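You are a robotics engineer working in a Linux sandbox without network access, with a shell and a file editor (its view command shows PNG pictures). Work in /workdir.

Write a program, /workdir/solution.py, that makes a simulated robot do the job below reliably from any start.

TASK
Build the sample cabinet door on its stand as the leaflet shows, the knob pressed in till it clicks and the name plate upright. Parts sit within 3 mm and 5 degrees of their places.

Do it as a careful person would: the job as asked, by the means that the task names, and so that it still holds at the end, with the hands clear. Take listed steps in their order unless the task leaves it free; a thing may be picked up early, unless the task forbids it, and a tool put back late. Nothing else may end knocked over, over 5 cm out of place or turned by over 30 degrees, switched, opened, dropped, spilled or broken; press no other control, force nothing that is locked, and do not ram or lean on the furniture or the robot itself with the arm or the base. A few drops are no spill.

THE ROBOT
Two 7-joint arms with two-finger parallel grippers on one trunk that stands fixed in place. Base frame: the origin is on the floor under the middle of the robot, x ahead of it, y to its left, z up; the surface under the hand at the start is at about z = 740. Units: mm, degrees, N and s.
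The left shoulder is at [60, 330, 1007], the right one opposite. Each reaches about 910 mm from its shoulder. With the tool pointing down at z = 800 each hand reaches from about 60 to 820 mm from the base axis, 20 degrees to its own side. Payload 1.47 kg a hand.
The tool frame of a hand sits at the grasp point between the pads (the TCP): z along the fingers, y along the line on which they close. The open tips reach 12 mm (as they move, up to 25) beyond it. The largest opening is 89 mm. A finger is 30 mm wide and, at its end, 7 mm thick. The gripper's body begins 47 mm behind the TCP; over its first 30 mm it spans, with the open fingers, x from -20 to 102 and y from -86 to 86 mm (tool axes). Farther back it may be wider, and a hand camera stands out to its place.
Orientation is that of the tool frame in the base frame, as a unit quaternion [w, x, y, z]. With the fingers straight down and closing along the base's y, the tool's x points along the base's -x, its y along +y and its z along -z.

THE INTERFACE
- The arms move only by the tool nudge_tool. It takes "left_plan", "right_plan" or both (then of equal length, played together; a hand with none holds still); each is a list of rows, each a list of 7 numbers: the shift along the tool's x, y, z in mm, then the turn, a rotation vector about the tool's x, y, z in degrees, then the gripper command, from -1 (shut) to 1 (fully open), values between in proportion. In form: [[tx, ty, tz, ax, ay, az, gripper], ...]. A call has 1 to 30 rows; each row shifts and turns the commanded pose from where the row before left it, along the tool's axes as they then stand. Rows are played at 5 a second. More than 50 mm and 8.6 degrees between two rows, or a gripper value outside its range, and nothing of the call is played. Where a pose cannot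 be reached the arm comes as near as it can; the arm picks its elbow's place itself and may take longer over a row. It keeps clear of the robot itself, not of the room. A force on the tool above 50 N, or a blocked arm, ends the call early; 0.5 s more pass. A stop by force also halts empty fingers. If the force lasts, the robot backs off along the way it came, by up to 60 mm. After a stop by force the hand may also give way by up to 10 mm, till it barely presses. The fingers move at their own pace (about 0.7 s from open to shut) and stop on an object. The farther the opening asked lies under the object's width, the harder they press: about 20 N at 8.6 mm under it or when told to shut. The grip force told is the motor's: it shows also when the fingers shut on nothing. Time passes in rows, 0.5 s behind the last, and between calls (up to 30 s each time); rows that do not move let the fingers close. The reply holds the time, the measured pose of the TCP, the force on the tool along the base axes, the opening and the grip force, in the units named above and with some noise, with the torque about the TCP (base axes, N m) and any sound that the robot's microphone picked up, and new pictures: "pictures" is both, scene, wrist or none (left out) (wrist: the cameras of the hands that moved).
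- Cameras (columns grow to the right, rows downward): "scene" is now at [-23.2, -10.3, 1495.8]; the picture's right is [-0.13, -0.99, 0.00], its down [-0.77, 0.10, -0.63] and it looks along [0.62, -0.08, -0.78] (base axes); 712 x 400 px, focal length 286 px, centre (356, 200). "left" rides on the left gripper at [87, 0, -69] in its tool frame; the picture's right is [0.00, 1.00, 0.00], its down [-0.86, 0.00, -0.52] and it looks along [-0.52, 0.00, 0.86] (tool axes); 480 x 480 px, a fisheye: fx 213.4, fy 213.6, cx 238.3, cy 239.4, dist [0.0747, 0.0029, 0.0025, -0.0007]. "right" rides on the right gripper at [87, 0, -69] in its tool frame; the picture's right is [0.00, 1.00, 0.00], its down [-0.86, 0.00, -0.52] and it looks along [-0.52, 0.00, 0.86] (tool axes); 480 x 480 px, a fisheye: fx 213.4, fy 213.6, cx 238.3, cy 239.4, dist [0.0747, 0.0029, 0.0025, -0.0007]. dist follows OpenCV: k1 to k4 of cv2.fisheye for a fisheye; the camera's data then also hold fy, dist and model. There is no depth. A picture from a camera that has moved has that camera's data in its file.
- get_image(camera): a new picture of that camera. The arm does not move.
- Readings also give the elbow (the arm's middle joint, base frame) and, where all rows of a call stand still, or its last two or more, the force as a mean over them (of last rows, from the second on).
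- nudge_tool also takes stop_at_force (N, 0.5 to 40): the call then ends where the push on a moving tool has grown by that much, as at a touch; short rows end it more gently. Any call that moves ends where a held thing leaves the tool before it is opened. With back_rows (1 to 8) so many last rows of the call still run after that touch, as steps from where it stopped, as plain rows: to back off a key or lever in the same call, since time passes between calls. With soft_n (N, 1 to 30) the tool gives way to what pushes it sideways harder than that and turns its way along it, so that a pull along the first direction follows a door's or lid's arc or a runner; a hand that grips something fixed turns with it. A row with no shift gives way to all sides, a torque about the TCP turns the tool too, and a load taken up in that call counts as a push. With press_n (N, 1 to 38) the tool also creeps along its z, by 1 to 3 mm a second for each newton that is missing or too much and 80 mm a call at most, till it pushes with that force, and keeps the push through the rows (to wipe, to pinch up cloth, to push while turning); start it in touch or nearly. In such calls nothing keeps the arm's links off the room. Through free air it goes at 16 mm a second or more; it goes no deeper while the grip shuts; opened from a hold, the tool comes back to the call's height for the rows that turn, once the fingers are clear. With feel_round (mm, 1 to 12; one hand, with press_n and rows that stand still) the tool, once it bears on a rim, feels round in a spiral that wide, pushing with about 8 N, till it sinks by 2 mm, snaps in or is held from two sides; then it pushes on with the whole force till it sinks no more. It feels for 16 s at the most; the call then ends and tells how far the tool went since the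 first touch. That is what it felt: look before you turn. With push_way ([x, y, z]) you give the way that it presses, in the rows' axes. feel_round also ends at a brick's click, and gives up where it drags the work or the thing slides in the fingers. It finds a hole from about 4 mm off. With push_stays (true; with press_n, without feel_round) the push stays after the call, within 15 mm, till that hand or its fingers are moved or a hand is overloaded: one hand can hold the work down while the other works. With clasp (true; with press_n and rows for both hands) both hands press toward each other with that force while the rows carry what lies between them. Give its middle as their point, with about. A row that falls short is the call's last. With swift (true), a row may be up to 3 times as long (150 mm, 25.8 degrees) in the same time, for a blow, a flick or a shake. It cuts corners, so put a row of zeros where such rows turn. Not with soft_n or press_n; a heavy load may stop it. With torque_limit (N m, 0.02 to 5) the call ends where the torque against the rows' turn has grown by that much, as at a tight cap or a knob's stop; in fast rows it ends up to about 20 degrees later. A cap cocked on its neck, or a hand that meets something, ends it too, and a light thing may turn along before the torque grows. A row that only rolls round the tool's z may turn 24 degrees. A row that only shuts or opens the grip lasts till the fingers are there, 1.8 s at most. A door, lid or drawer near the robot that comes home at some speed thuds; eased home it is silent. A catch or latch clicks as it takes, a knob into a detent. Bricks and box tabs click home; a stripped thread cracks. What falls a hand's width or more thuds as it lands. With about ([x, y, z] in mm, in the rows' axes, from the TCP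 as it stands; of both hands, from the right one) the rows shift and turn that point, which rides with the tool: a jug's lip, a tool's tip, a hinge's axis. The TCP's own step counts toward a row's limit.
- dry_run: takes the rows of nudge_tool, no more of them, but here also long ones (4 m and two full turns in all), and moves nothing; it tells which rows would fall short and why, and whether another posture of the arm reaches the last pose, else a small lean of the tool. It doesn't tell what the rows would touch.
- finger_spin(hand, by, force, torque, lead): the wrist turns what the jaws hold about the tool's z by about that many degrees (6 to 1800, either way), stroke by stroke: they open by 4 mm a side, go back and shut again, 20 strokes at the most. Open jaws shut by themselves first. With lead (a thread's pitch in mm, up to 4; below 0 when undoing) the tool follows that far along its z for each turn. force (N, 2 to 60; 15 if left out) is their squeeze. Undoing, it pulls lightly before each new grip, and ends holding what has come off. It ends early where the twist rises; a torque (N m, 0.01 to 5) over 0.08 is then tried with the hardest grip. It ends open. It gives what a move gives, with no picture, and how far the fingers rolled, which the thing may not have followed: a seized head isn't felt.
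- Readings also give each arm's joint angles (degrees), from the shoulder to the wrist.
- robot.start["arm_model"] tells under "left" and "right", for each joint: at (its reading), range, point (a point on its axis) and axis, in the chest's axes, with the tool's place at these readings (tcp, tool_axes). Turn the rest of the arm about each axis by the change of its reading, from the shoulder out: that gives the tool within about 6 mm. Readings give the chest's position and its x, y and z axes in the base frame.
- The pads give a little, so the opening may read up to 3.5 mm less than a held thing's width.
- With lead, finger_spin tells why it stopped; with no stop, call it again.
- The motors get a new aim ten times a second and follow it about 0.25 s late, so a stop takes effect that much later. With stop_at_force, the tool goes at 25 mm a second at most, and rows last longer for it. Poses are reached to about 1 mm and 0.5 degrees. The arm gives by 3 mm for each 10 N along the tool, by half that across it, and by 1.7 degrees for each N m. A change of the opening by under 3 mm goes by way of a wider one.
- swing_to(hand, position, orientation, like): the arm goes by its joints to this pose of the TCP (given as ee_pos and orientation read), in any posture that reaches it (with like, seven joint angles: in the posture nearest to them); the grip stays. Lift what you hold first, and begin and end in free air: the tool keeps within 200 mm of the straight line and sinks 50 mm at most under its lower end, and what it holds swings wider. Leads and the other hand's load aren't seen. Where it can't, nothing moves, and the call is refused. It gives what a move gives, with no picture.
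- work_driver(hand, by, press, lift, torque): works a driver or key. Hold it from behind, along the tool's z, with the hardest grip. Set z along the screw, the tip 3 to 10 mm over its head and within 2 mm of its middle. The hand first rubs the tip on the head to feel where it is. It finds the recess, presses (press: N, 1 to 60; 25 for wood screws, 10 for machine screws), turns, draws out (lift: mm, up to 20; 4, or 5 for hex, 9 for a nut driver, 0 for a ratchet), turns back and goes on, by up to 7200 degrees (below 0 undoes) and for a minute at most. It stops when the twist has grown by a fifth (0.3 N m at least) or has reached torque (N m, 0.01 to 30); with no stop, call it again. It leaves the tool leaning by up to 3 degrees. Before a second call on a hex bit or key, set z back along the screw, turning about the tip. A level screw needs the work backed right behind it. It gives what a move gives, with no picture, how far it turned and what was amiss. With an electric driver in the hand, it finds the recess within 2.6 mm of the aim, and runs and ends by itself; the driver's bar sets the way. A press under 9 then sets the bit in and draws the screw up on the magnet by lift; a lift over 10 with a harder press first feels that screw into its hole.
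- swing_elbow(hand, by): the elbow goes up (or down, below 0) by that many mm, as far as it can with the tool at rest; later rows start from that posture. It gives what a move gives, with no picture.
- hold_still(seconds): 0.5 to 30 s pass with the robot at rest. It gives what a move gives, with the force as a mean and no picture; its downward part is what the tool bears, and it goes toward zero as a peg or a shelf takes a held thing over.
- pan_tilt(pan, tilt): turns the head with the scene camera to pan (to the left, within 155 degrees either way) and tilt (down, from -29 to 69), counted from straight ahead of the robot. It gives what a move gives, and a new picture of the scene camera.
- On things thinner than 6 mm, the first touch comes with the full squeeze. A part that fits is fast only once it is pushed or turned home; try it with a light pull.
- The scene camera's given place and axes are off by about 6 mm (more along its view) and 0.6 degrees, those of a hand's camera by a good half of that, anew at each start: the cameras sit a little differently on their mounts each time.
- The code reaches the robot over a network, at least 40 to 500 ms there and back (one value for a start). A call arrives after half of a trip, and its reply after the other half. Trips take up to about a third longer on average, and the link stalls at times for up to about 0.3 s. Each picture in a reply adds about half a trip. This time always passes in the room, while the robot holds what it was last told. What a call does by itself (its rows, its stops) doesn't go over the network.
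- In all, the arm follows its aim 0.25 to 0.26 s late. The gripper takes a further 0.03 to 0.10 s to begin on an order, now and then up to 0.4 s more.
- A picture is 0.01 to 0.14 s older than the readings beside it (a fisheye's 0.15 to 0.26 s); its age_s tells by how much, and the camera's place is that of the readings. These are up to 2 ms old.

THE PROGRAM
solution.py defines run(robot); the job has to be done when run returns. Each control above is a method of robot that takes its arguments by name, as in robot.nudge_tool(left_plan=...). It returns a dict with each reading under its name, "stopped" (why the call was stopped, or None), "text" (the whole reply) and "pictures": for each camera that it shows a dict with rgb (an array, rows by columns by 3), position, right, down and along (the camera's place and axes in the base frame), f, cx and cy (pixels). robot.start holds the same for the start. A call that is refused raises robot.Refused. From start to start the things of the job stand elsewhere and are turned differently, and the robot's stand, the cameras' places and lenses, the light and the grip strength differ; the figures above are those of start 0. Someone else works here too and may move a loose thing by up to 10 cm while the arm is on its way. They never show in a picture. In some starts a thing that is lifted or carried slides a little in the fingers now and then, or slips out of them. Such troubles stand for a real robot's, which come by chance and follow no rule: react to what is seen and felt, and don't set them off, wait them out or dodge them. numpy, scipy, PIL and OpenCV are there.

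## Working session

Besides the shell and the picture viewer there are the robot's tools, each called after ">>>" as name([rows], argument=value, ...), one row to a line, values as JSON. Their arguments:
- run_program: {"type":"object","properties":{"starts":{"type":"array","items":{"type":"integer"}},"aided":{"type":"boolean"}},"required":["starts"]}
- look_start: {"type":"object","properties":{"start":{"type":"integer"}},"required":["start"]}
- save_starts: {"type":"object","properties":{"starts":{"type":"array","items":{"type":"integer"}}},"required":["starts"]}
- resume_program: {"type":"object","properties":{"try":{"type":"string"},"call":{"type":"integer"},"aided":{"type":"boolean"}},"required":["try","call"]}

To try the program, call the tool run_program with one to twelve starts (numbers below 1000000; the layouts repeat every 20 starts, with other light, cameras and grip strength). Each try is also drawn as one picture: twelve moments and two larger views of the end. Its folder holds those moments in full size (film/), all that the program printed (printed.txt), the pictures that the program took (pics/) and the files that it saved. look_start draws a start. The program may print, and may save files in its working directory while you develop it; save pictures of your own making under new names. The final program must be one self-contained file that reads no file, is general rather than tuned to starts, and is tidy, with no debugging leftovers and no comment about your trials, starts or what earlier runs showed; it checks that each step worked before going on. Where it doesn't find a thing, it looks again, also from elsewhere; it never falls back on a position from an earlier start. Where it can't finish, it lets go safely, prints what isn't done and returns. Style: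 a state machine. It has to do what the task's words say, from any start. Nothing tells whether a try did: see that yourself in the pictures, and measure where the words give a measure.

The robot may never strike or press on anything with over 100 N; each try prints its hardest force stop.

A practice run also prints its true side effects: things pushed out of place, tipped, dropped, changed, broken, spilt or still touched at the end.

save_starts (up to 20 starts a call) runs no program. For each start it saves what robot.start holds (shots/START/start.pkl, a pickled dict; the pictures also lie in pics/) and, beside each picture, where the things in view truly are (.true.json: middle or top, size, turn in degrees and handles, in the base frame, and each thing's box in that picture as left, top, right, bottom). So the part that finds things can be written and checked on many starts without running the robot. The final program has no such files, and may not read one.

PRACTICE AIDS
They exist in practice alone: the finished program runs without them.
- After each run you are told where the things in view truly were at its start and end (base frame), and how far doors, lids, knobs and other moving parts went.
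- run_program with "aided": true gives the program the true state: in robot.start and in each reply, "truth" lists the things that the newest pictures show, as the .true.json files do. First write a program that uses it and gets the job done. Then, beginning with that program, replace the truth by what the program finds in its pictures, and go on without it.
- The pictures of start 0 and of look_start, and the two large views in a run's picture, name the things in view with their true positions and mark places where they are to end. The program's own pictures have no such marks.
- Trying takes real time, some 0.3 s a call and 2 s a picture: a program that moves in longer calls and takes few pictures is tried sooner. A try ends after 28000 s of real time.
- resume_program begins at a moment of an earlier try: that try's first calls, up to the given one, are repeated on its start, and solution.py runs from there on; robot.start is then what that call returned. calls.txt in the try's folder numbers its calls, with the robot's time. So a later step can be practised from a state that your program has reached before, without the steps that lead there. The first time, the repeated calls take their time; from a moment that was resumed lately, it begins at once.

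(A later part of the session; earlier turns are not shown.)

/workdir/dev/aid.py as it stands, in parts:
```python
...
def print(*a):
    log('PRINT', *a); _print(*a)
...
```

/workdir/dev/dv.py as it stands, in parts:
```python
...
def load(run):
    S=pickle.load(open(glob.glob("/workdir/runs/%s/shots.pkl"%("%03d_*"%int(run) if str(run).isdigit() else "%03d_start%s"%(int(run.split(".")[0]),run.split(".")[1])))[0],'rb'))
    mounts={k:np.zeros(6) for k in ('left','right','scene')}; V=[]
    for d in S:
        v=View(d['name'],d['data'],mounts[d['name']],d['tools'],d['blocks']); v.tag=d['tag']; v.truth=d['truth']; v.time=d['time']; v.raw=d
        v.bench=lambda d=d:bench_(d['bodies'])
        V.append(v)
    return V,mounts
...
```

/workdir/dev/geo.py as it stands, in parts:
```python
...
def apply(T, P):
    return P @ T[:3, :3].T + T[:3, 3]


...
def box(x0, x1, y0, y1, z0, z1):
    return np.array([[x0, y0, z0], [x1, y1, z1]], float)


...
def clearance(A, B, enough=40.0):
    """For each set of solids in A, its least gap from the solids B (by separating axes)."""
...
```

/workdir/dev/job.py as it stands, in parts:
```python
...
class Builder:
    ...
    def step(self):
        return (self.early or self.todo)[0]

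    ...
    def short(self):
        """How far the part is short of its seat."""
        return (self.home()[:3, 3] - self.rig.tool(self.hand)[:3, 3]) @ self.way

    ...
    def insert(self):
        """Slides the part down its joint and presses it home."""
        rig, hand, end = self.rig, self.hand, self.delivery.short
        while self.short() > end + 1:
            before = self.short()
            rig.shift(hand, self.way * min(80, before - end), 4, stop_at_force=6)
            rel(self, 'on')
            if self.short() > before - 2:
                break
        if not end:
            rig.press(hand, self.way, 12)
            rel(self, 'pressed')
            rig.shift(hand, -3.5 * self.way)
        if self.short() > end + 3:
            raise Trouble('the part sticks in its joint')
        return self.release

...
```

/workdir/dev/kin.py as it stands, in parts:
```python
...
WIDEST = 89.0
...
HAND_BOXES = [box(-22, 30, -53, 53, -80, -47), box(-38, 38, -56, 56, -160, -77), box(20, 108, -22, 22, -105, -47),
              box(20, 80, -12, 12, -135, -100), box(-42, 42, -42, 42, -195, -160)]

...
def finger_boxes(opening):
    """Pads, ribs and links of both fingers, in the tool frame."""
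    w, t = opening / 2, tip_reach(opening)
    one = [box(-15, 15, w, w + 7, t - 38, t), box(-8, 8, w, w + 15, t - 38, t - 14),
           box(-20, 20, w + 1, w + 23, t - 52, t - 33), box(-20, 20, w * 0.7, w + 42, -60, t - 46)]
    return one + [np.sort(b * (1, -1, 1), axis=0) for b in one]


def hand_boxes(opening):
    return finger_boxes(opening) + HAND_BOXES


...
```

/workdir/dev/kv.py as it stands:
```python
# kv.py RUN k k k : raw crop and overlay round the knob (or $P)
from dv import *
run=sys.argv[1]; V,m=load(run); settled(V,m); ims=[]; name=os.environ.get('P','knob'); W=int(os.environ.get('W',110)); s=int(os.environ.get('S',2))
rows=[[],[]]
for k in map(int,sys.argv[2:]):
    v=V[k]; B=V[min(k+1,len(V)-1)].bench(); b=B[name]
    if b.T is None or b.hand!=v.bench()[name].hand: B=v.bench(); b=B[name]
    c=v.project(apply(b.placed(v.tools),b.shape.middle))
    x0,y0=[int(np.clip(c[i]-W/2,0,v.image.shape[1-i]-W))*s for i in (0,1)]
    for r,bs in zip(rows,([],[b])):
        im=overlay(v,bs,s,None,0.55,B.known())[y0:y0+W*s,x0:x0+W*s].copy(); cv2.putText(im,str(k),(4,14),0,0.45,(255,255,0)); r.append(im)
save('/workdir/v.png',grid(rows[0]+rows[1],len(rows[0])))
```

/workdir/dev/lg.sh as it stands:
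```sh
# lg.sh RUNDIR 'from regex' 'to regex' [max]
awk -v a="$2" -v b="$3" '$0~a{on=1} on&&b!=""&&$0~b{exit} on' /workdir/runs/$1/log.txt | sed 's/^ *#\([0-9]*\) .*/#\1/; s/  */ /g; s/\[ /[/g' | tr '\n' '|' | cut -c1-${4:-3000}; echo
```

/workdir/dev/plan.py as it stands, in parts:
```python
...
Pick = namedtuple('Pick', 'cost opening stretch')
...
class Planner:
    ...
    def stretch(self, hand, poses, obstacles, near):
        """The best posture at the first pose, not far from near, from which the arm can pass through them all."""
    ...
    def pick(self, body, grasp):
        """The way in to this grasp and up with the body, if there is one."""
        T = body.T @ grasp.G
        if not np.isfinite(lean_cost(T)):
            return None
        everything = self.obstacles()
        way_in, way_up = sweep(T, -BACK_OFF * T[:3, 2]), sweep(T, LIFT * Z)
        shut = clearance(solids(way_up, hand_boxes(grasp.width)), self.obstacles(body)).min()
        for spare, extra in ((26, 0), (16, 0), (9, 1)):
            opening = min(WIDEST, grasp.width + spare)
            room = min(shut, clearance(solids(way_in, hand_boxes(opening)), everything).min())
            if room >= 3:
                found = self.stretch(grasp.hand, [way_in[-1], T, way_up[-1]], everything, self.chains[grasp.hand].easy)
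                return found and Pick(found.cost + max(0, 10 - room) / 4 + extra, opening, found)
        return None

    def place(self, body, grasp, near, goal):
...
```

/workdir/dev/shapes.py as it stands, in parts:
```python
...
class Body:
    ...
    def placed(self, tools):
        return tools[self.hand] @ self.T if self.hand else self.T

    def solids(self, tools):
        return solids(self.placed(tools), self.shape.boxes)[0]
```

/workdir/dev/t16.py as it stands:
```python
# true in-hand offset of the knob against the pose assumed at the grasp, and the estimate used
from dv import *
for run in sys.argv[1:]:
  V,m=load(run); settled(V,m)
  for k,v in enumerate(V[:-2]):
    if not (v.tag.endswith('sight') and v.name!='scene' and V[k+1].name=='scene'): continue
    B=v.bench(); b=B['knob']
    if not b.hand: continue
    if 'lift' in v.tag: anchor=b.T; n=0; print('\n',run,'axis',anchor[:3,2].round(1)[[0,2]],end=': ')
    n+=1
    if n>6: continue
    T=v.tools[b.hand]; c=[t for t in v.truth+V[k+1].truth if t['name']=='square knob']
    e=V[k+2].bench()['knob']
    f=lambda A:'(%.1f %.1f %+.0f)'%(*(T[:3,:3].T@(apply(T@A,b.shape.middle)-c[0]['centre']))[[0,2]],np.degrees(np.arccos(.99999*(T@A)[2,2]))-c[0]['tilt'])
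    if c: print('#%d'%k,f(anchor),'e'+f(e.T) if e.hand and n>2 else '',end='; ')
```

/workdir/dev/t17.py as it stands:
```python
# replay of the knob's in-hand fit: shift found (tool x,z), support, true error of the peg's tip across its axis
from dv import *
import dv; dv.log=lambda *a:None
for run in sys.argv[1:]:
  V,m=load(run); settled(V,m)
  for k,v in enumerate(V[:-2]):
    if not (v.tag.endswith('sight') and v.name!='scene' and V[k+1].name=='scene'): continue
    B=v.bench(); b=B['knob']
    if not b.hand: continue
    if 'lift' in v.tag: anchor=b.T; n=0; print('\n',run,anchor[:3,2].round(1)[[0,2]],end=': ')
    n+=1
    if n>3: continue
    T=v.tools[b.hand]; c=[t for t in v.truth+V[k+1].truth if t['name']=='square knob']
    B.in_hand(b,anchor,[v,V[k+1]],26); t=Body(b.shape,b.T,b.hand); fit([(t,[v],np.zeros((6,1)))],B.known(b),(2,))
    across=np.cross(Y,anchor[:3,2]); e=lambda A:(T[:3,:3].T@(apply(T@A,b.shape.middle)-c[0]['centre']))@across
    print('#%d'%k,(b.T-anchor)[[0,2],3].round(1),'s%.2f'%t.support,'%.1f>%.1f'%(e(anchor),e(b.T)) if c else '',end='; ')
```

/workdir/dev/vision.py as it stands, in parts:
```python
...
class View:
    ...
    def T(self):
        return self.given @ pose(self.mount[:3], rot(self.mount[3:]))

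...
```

View /workdir/v.png

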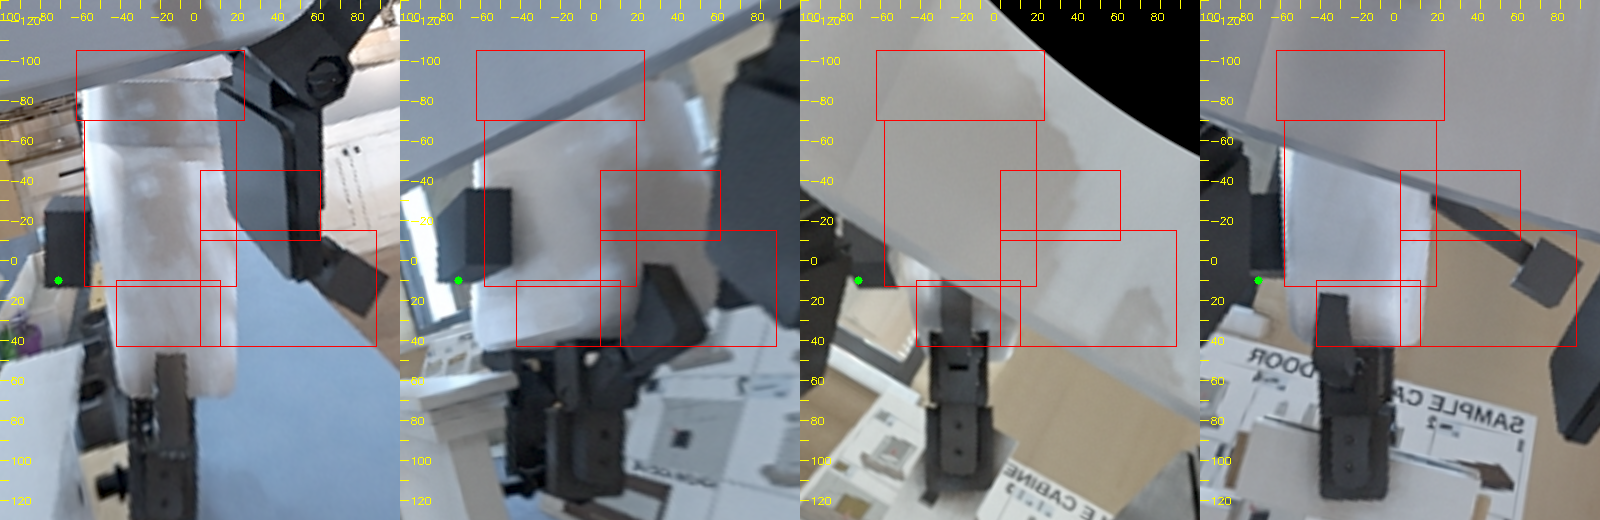

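```bash
cd /workdir/dev; python3 - <<'E'
s=open('kin.py').read()
s=s.replace("box(20, 80, -12, 12, -135, -100), box(-42, 42, -42, 42, -195, -160)]","box(20, 80, -12, 12, -135, -100), box(-60, -36, -22, 22, -125, -77), box(-42, 42, -42, 42, -195, -160)]")
s=s.replace("one = [box(-15, 15, w, w + 7, t - 38, t), box(-8, 8, w, w + 15, t - 38, t - 14),","one = [box(-15, 15, w, w + 7, t - 38, t), box(-9, 9, w, w + 11.5, t - 38, t - 4), box(-8, 8, w, w + 15, t - 38, t - 12),")
open('kin.py','w').write(s)
s=open('plan.py').read()
s=s.replace('''        for spare, extra in ((26, 0), (16, 0), (9, 1)):
            opening = min(WIDEST, grasp.width + spare)
            room = min(shut, clearance(solids(way_in, hand_boxes(opening)), everything).min())
            if room >= 3:
                found = self.stretch(grasp.hand, [way_in[-1], T, way_up[-1]], everything, self.chains[grasp.hand].easy)
                return found and Pick(found.cost + max(0, 10 - room) / 4 + extra, opening, found)
        return None
''','''        if shut < 1.5:
            return None
        options = []
        for spare, extra in ((26, 0), (16, 0.1), (8, 0.5)):
            opening = min(WIDEST, grasp.width + spare)
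            room = min(shut, clearance(solids(way_in, hand_boxes(opening)), everything).min())
            if room >= 1.5:
                options.append((max(0, 10 - room) / 4 + 3 * max(0, 3 - room) + extra, opening))
            if room >= min(shut, 9):
                break
        found = options and self.stretch(grasp.hand, [way_in[-1], T, way_up[-1]], everything, self.chains[grasp.hand].easy)
        return Pick(found.cost + min(options)[0], min(options)[1], found) if found else None
''')
open('plan.py','w').write(s)
s=open('job.py').read()
s=s.replace("        if self.short() > end + 3:\n","        if self.short() > self.step.slide + 3:\n")
open('job.py','w').write(s)
E
sh lg.sh 028_start39 '== knob' 'aligned' 2500;  sh lg.sh 028_start39 '== knob' '== name' 30000 | tail -c 1500; python3 t17.py 28.39 28.31; python3 t16.py 28.39 28.31;  sh lg.sh 028_start31 '== knob' '== name' 1000
```

```text
== knob left 26 13.03 lean [2. 90.] 0.0 10 fence 2 t 823.7|#72| seen 0.13 0.84 0.74 66.01|PRINT knob: the fingers met something|#73|#74|== knob left 26 17.03 lean [2. 90.] 0.0 10 fence 2 t 874.1|#75| seen 0.46 0.64 0.68 62.14|PRINT knob: the fingers met something|#76|#77|== knob left 26 17.08 lean [17. 90.] 0.0 10 fence 2 t 932.7|#78| seen 0.42 0.4 0.78 53.89|PRINT knob: the fingers met something|#79|#80|== knob right 26 20.0 lean [2. 15.] 0.0 10 fence 2 t 990.1|#81| seen 0.99 0.31 0.6 62.59|#82| seen 0.56 0.34 0.64 82.07| grip 26.3 27.8|#83|#84| held [3. 0.2 2.6] [0. 0. 0.] 0.63 39.98 39.98 |#85|#86| held [2.3 0.2 1. ] [0. 0. 0.] 0.67 24.96 24.96 | door [-1.3 0.1] -0.01 0.65 58.0|#87|#88| held [1. 0. 0.4] [0. 0. 0.] 0.78 12.5 12.5 | door [-0.1 0.6] 0.06 0.74 67.0|

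0.4, -0.5]| pushed [1.6 -4.3 -0.9] [4.0, 0.1, -0.5]|#91|#92| held [0. 0. 0.] [0. -0. 0.] 0.0 0 0 | aligned [-1.7 -12.8 -1.1] [-0.6, -0.2, -0.2]| pushed [-3.4 -4.8 -0.5] [2.1, 0.7, 0.6]| pushed [-3.2 -4.2 -1.1] [2.9, -0.7, 0.0]| aligned [0.5 -14. 3.4] [-0.7, -0.8, -1.0]| pushed [0.7 -4.5 4.7] [2.6, 0.3, 0.4]| pushed [0.3 -3.7 3.6] [2.1, 2.0, 0.6]| aligned [0.8 -12.5 -5.2] [-0.5, -0.9, -0.3]| pushed [0. -4.8 -4.2] [1.4, 0.7, -0.4]| pushed [-0.5 -4.1 -3.9] [3.1, -1.1, -0.8]| aligned [-1.6 -13.7 3.8] [0.0, 0.2, 0.0]| pushed [-3. -4.6 3.7] [1.4, 0.8, 0.7]| pushed [-2.9 -4.2 4.1] [2.6, -0.5, -1.5]| aligned [3.2 -12.2 -0.3] [-0.8, 0.8, -0.5]| pushed [2.9 -4.6 -0.9] [2.5, 0.5, 0.0]| pushed [3.3 -4.2 0.1] [2.8, -0.4, -0.4]| aligned [-1.9 -13.6 -3. ] [0.4, -0.5, -0.3]| pushed [-1.8 -4.9 -3.3] [1.9, 0.3, -1.0]| pushed [-2.6 -4.2 -3.5] [3.1, 0.9, -0.1]|#93|#94| held [0. 0. 0.] [0. -0. 0.] 0.0 0 0 | aligned [-0.7 -13.2 6.1] [0.5, 0.1, 0.5]| pushed [0.5 -4.5 4.6] [1.0, -0.4, -1.0]| pushed [-0.6 -3.6 5.1] [2.7, 0.6, -0.3]| aligned [1.9 -12.9 -4. ] [0.0, 0.3, 0.2]| pushed [1.6 -4.8 -4.2] [1.0, 0.0, 0.6]| pushed [0.9 -4.2 -3. ] [3.5, 1.3, 0.2]| aligned [-3.2 -12.7 1. ] [0.7, 0.1, 0.2]| pushed [-2.8 -4.8 0.3] [1.0, 0.1, -0.6]| pushed [-3.6 -3.9 1.9] [3.1, 0.4, -0.8]| aligned [3.3 -13.3 2.9] [-0.3, 0.0, -0.4]| ! nudge_tool 1366.1 {'heard': 'snap'}| pushed [3. 6.5 2.3] [1.6, 0.7, 0.0]|#95| sits 2.83 0.61 0.42 11.68|PRINT knob: the part is not seen in its seat|#96|#97| sits 0.7 0.45 0.57 49.01|


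 28.39 [-1.  -0.3]: #83 [3.1 2.4] s0.64 -2.0>-0.5; #85 [2.  1.6] s0.67 -2.1>-1.1; #87 [0.8 0.6] s0.00 -2.2>-1.8; 
 28.31 [-1.  -0.3]: #72 [-0. -0.] s0.35 -2.5>-2.6; #74 [2.3 1.8] s0.64 -2.5>-1.4; #76 [2.1 1.7] s0.87 -2.3>-1.2; 
 28.31 [ 1.  -0.3]: #90 [-0.8 -0.9] s0.68 -0.5>0.6; #92 [-0.4 -0.4] s0.55 -1.1>-0.5; #94 [-0.7 -0.8] s0.67 -0.6>0.3; 
 28.39 axis [-1.  -0.3]: #83 (-2.1 -2.7 +1) ; #85 (-2.1 -2.7 +0) ; #87 (-2.6 -3.0 +1) e(-1.8 -2.4 +1); #89 (-2.1 -3.1 +0) e(-2.1 -3.1 +0); #91 (-2.9 -2.7 +0) e(-2.9 -2.7 +0); #93 (-2.8 -2.4 +1) ; 
 28.31 axis [-1.  -0.3]: #72 (-2.3 -3.3 -0) ; #74 (-2.4 -3.3 -0) ; #76 (-2.6 -3.1 +0) e(-0.5 -1.4 +0); #78 (-2.6 -2.9 -0) e(-2.6 -2.9 -0); #80 (-3.2 -0.9 -7) e(-3.2 -0.9 -7); #82 (-3.0 -1.1 -7) e(-3.0 -1.1 -7); 
 28.31 axis [ 1.  -0.3]: #90 (-0.8 0.7 -1) ; #92 (-0.8 1.3 -1) ; #94 (-0.3 0.7 -1) ; == knob right 26 13.03 lean [2. 15.] 0.0 10 fence 2 t 696.6|#70| seen 1.39 0.95 0.67 65.38|#71| seen 1.3 0.75 0.61 80.65| grip 25.8 27.7|#72|#73| held [-0. 0.2 -0. ] [0. 0. 0.] 0.35 20.63 20.63 |#74|#75| held [2.7 0. 1.2] [0. -0. 0.] 0.64 28.49 28.49 | door [-0. -0.2] 0.49 0.78 54.0|#76|#77| held [2.5 0. 1.1] [0. -0. 0.] 0.86 13.77 13.77 | door [0.1 0.1] 0.01 0.66 63.0| aligned [-0. -13.4 0.7] [-0.7, -0.4, -1.0]| pushed [0.1 -5.5 0.4] [-0.2, -0.6, -0.4]| pushed [0.1 -3.6 0.9] [0.5, 0.1, 0.3]| aligned [0. -12.6 -0.5] [-0.1, 0.0, 0.7]| pushed [0. -5.3 0.4] [-1.0, -0.8, -0.1]| pushed [-0.3 -4. 0.8] [-4.3, 0.4, 2.4]|#78|#79| held [0. 0. 0.] [0. -0. 0.] 0.0 0 0 | aligned [0.9 -12.7 1.3] [0.1, -0.1, 0.4]| pushed [0.6 -7.2 1.9] [-1.5, -0.7, 1.3]| pushed [0.8 -5.4 1.6] [-0.4, -0.6, 1.6]| aligned [-0.2 -13.2 -0.9] [1.2, -0.1, 6.6]| pushed [0.2 -3.9 -1.9] [0.0, 0.2, 0.4]| pushed [0.2 -0.9 -1.7] [-1.0, 0.5, -0.1]| pushed [0.3 1. -1.4] [-3.7, -0.2, 1.9]| aligned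 [-0.6 -13.3 -0.1] [-0.1, 0.0, -1.2]
```

```bash
cd /workdir/dev; S=2 W=130 python3 kv.py 28.39 72 78 81 82 83 85; cp ../v.png ../v2.png;  S=2 W=130 python3 kv.py 28.31 70 71 72 74 89 90; python3 -c "
import cv2,numpy as np;a=cv2.imread('/workdir/v2.png');b=cv2.imread('/workdir/v.png');cv2.imwrite('/workdir/v.png',np.vstack([a,b]))"; python3 - <<'E'
from dv import *
for run,ks in (('28.39',(72,78,81,82,83)),('28.31',(70,71,72,88,89,90))):
  V,m=load(run)
  for k in ks:
    v=V[k]; b=V[k+1].bench()['knob']; b=b if b.hand==v.bench()['knob'].hand else v.bench()['knob']; T=b.placed(v.tools); t=[x for x in v.truth if x['name']=='square knob']
    print(k,t and (t[0]['centre'],t[0]['yaw'],t[0]['tilt']),apply(T,b.shape.middle).round(1),T[:3,2].round(2),v.tools[v.name][:3,3].round(1))
E
```

```text
72 ([460.0, 238.0, 750.0], 147.0, 73) [459.5 238.6 749.1] [-0.81  0.51  0.29] [449.3 244.9 830.3]
78 ([460.0, 238.0, 750.0], 147.0, 73) [459.8 238.4 749.1] [-0.81  0.5   0.29] [469.5 232.6 831.6]
81 ([460.0, 238.0, 750.0], 147.0, 73) [459.7 237.7 749.1] [-0.81  0.51  0.29] [449.8 244.7 830.5]
82 ([460.0, 238.0, 750.0], 147.0, 73) [459.7 237.7 749.1] [-0.81  0.51  0.29] [448.9 246.4 773.9]
83 ([456.0, 235.0, 780.0], 151.0, 72) [454.3 236.1 782.8] [-0.8   0.52  0.3 ] [443.6 243.5 807.4]
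70 ([467.0, 134.0, 750.0], 37.0, 73) [465.3 133.5 749.1] [-0.56  0.77  0.29] [458.6 144.8 830.5]
71 ([467.0, 134.0, 750.0], 37.0, 73) [465.3 133.5 749.1] [-0.56  0.77  0.29] [458.5 146.4 773.3]
72 ([463.0, 133.0, 782.0], 35.0, 73) [461.4 134.6 785.4] [-0.55  0.78  0.29] [454.  145.8 808.8]
88 ([331.0, -192.0, 750.0], 90.0, 73) [ 330.9 -192.1  749.1] [-0.96 -0.02  0.29] [ 318.3 -192.6  830.6]
89 ([331.0, -192.0, 750.0], 90.0, 73) [ 330.9 -192.1  749.1] [-0.96 -0.02  0.29] [ 317.5 -192.9  770.6]
90 ([331.0, -192.0, 795.0], 91.0, 74) [ 331.7 -191.9  794.3] [-0.96 -0.03  0.29] [ 317.6 -192.2  815.7]
```

View /workdir/v.png

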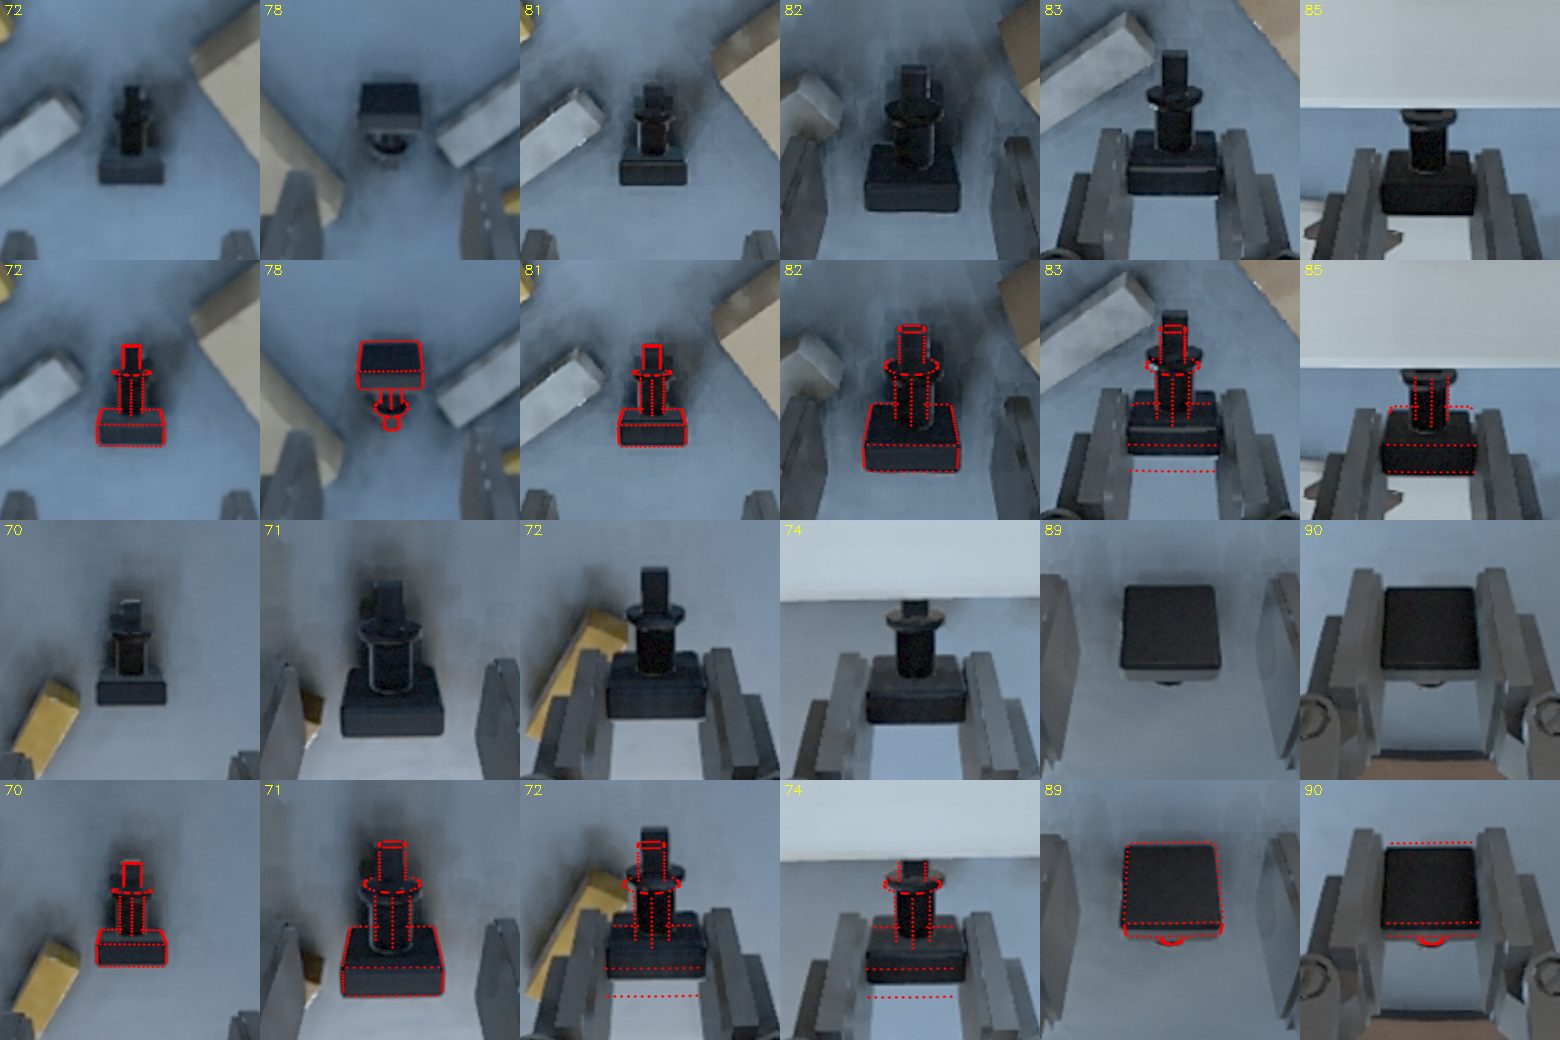

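```bash
cd /workdir; ls; ls dev; wc -l dev/*.py
```

```text
__pycache__
dev
pics
runs
shots
solution.py
start0
tab.py
v.png
v2.png
a.txt
aid.py
b.txt
base.py
cmp.py
dv.py
e1.py
e2.py
e3.py
e4.py
e5.py
e6.py
e7.py
e8.py
e9.py
find.py
geo.py
head.py
job.py
kin.py
kv.py
kw.py
kz.py
lay.py
lg.sh
mk.sh
old
plan.py
rig.py
rig0.py
sh.py
shapes.py
slip.py
st.sh
t1.py
t10.py
t11.py
t12.py
t13.py
t14.py
t15.py
t16.py
t17.py
t18.py
t19.py
t2.py
t3.py
t4.py
t5.py
t6.py
t7.py
t8.py
t9.py
truth.py
view.py
vision.py
x1.py
x2.py
x3.py
x4.py
x4b.py
    39 dev/aid.py
    43 dev/base.py
     7 dev/cmp.py
    47 dev/dv.py
    20 dev/e1.py
    26 dev/e2.py
    39 dev/e3.py
    37 dev/e4.py
    33 dev/e5.py
    13 dev/e6.py
     5 dev/e7.py
    27 dev/e8.py
    35 dev/e9.py
   262 dev/find.py
   154 dev/geo.py
    16 dev/head.py
   485 dev/job.py
   106 dev/kin.py
    12 dev/kv.py
    11 dev/kw.py
    10 dev/kz.py
    15 dev/lay.py
   224 dev/plan.py
   115 dev/rig.py
   104 dev/rig0.py
     8 dev/sh.py
   167 dev/shapes.py
    14 dev/slip.py
     7 dev/t1.py
     9 dev/t10.py
     9 dev/t11.py
     9 dev/t12.py
    20 dev/t13.py
    11 dev/t14.py
     9 dev/t15.py
    15 dev/t16.py
    16 dev/t17.py
    10 dev/t18.py
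    14 dev/t19.py
    33 dev/t2.py
    15 dev/t3.py
    10 dev/t4.py
    25 dev/t5.py
    10 dev/t6.py
    19 dev/t7.py
    14 dev/t8.py
    14 dev/t9.py
    21 dev/truth.py
    30 dev/view.py
   166 dev/vision.py
     3 dev/x1.py
    12 dev/x2.py
    16 dev/x3.py
    12 dev/x4.py
     6 dev/x4b.py
  2609 total
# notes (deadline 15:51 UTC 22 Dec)
Leaflet: 1 stand, 2 stiles (plain left, drilled right seen from front=slot side, grooves inward, hole near top), 3 lower rail groove up,
4 panel, 5 upper rail groove down, 6 crown, 7 knob from front (square peg), 8 name plate in slot in front.
Stand yaw truth -90 => slot toward robot; starts 5,7,9,12,19 reversed, 15 sideways. knob tilt 0 (on peg), 180 (start 12), 73 lying (11,14,19).
get_image reply has no readings. All 20 layouts were shown by save_starts (so no "new" layouts remain).
```

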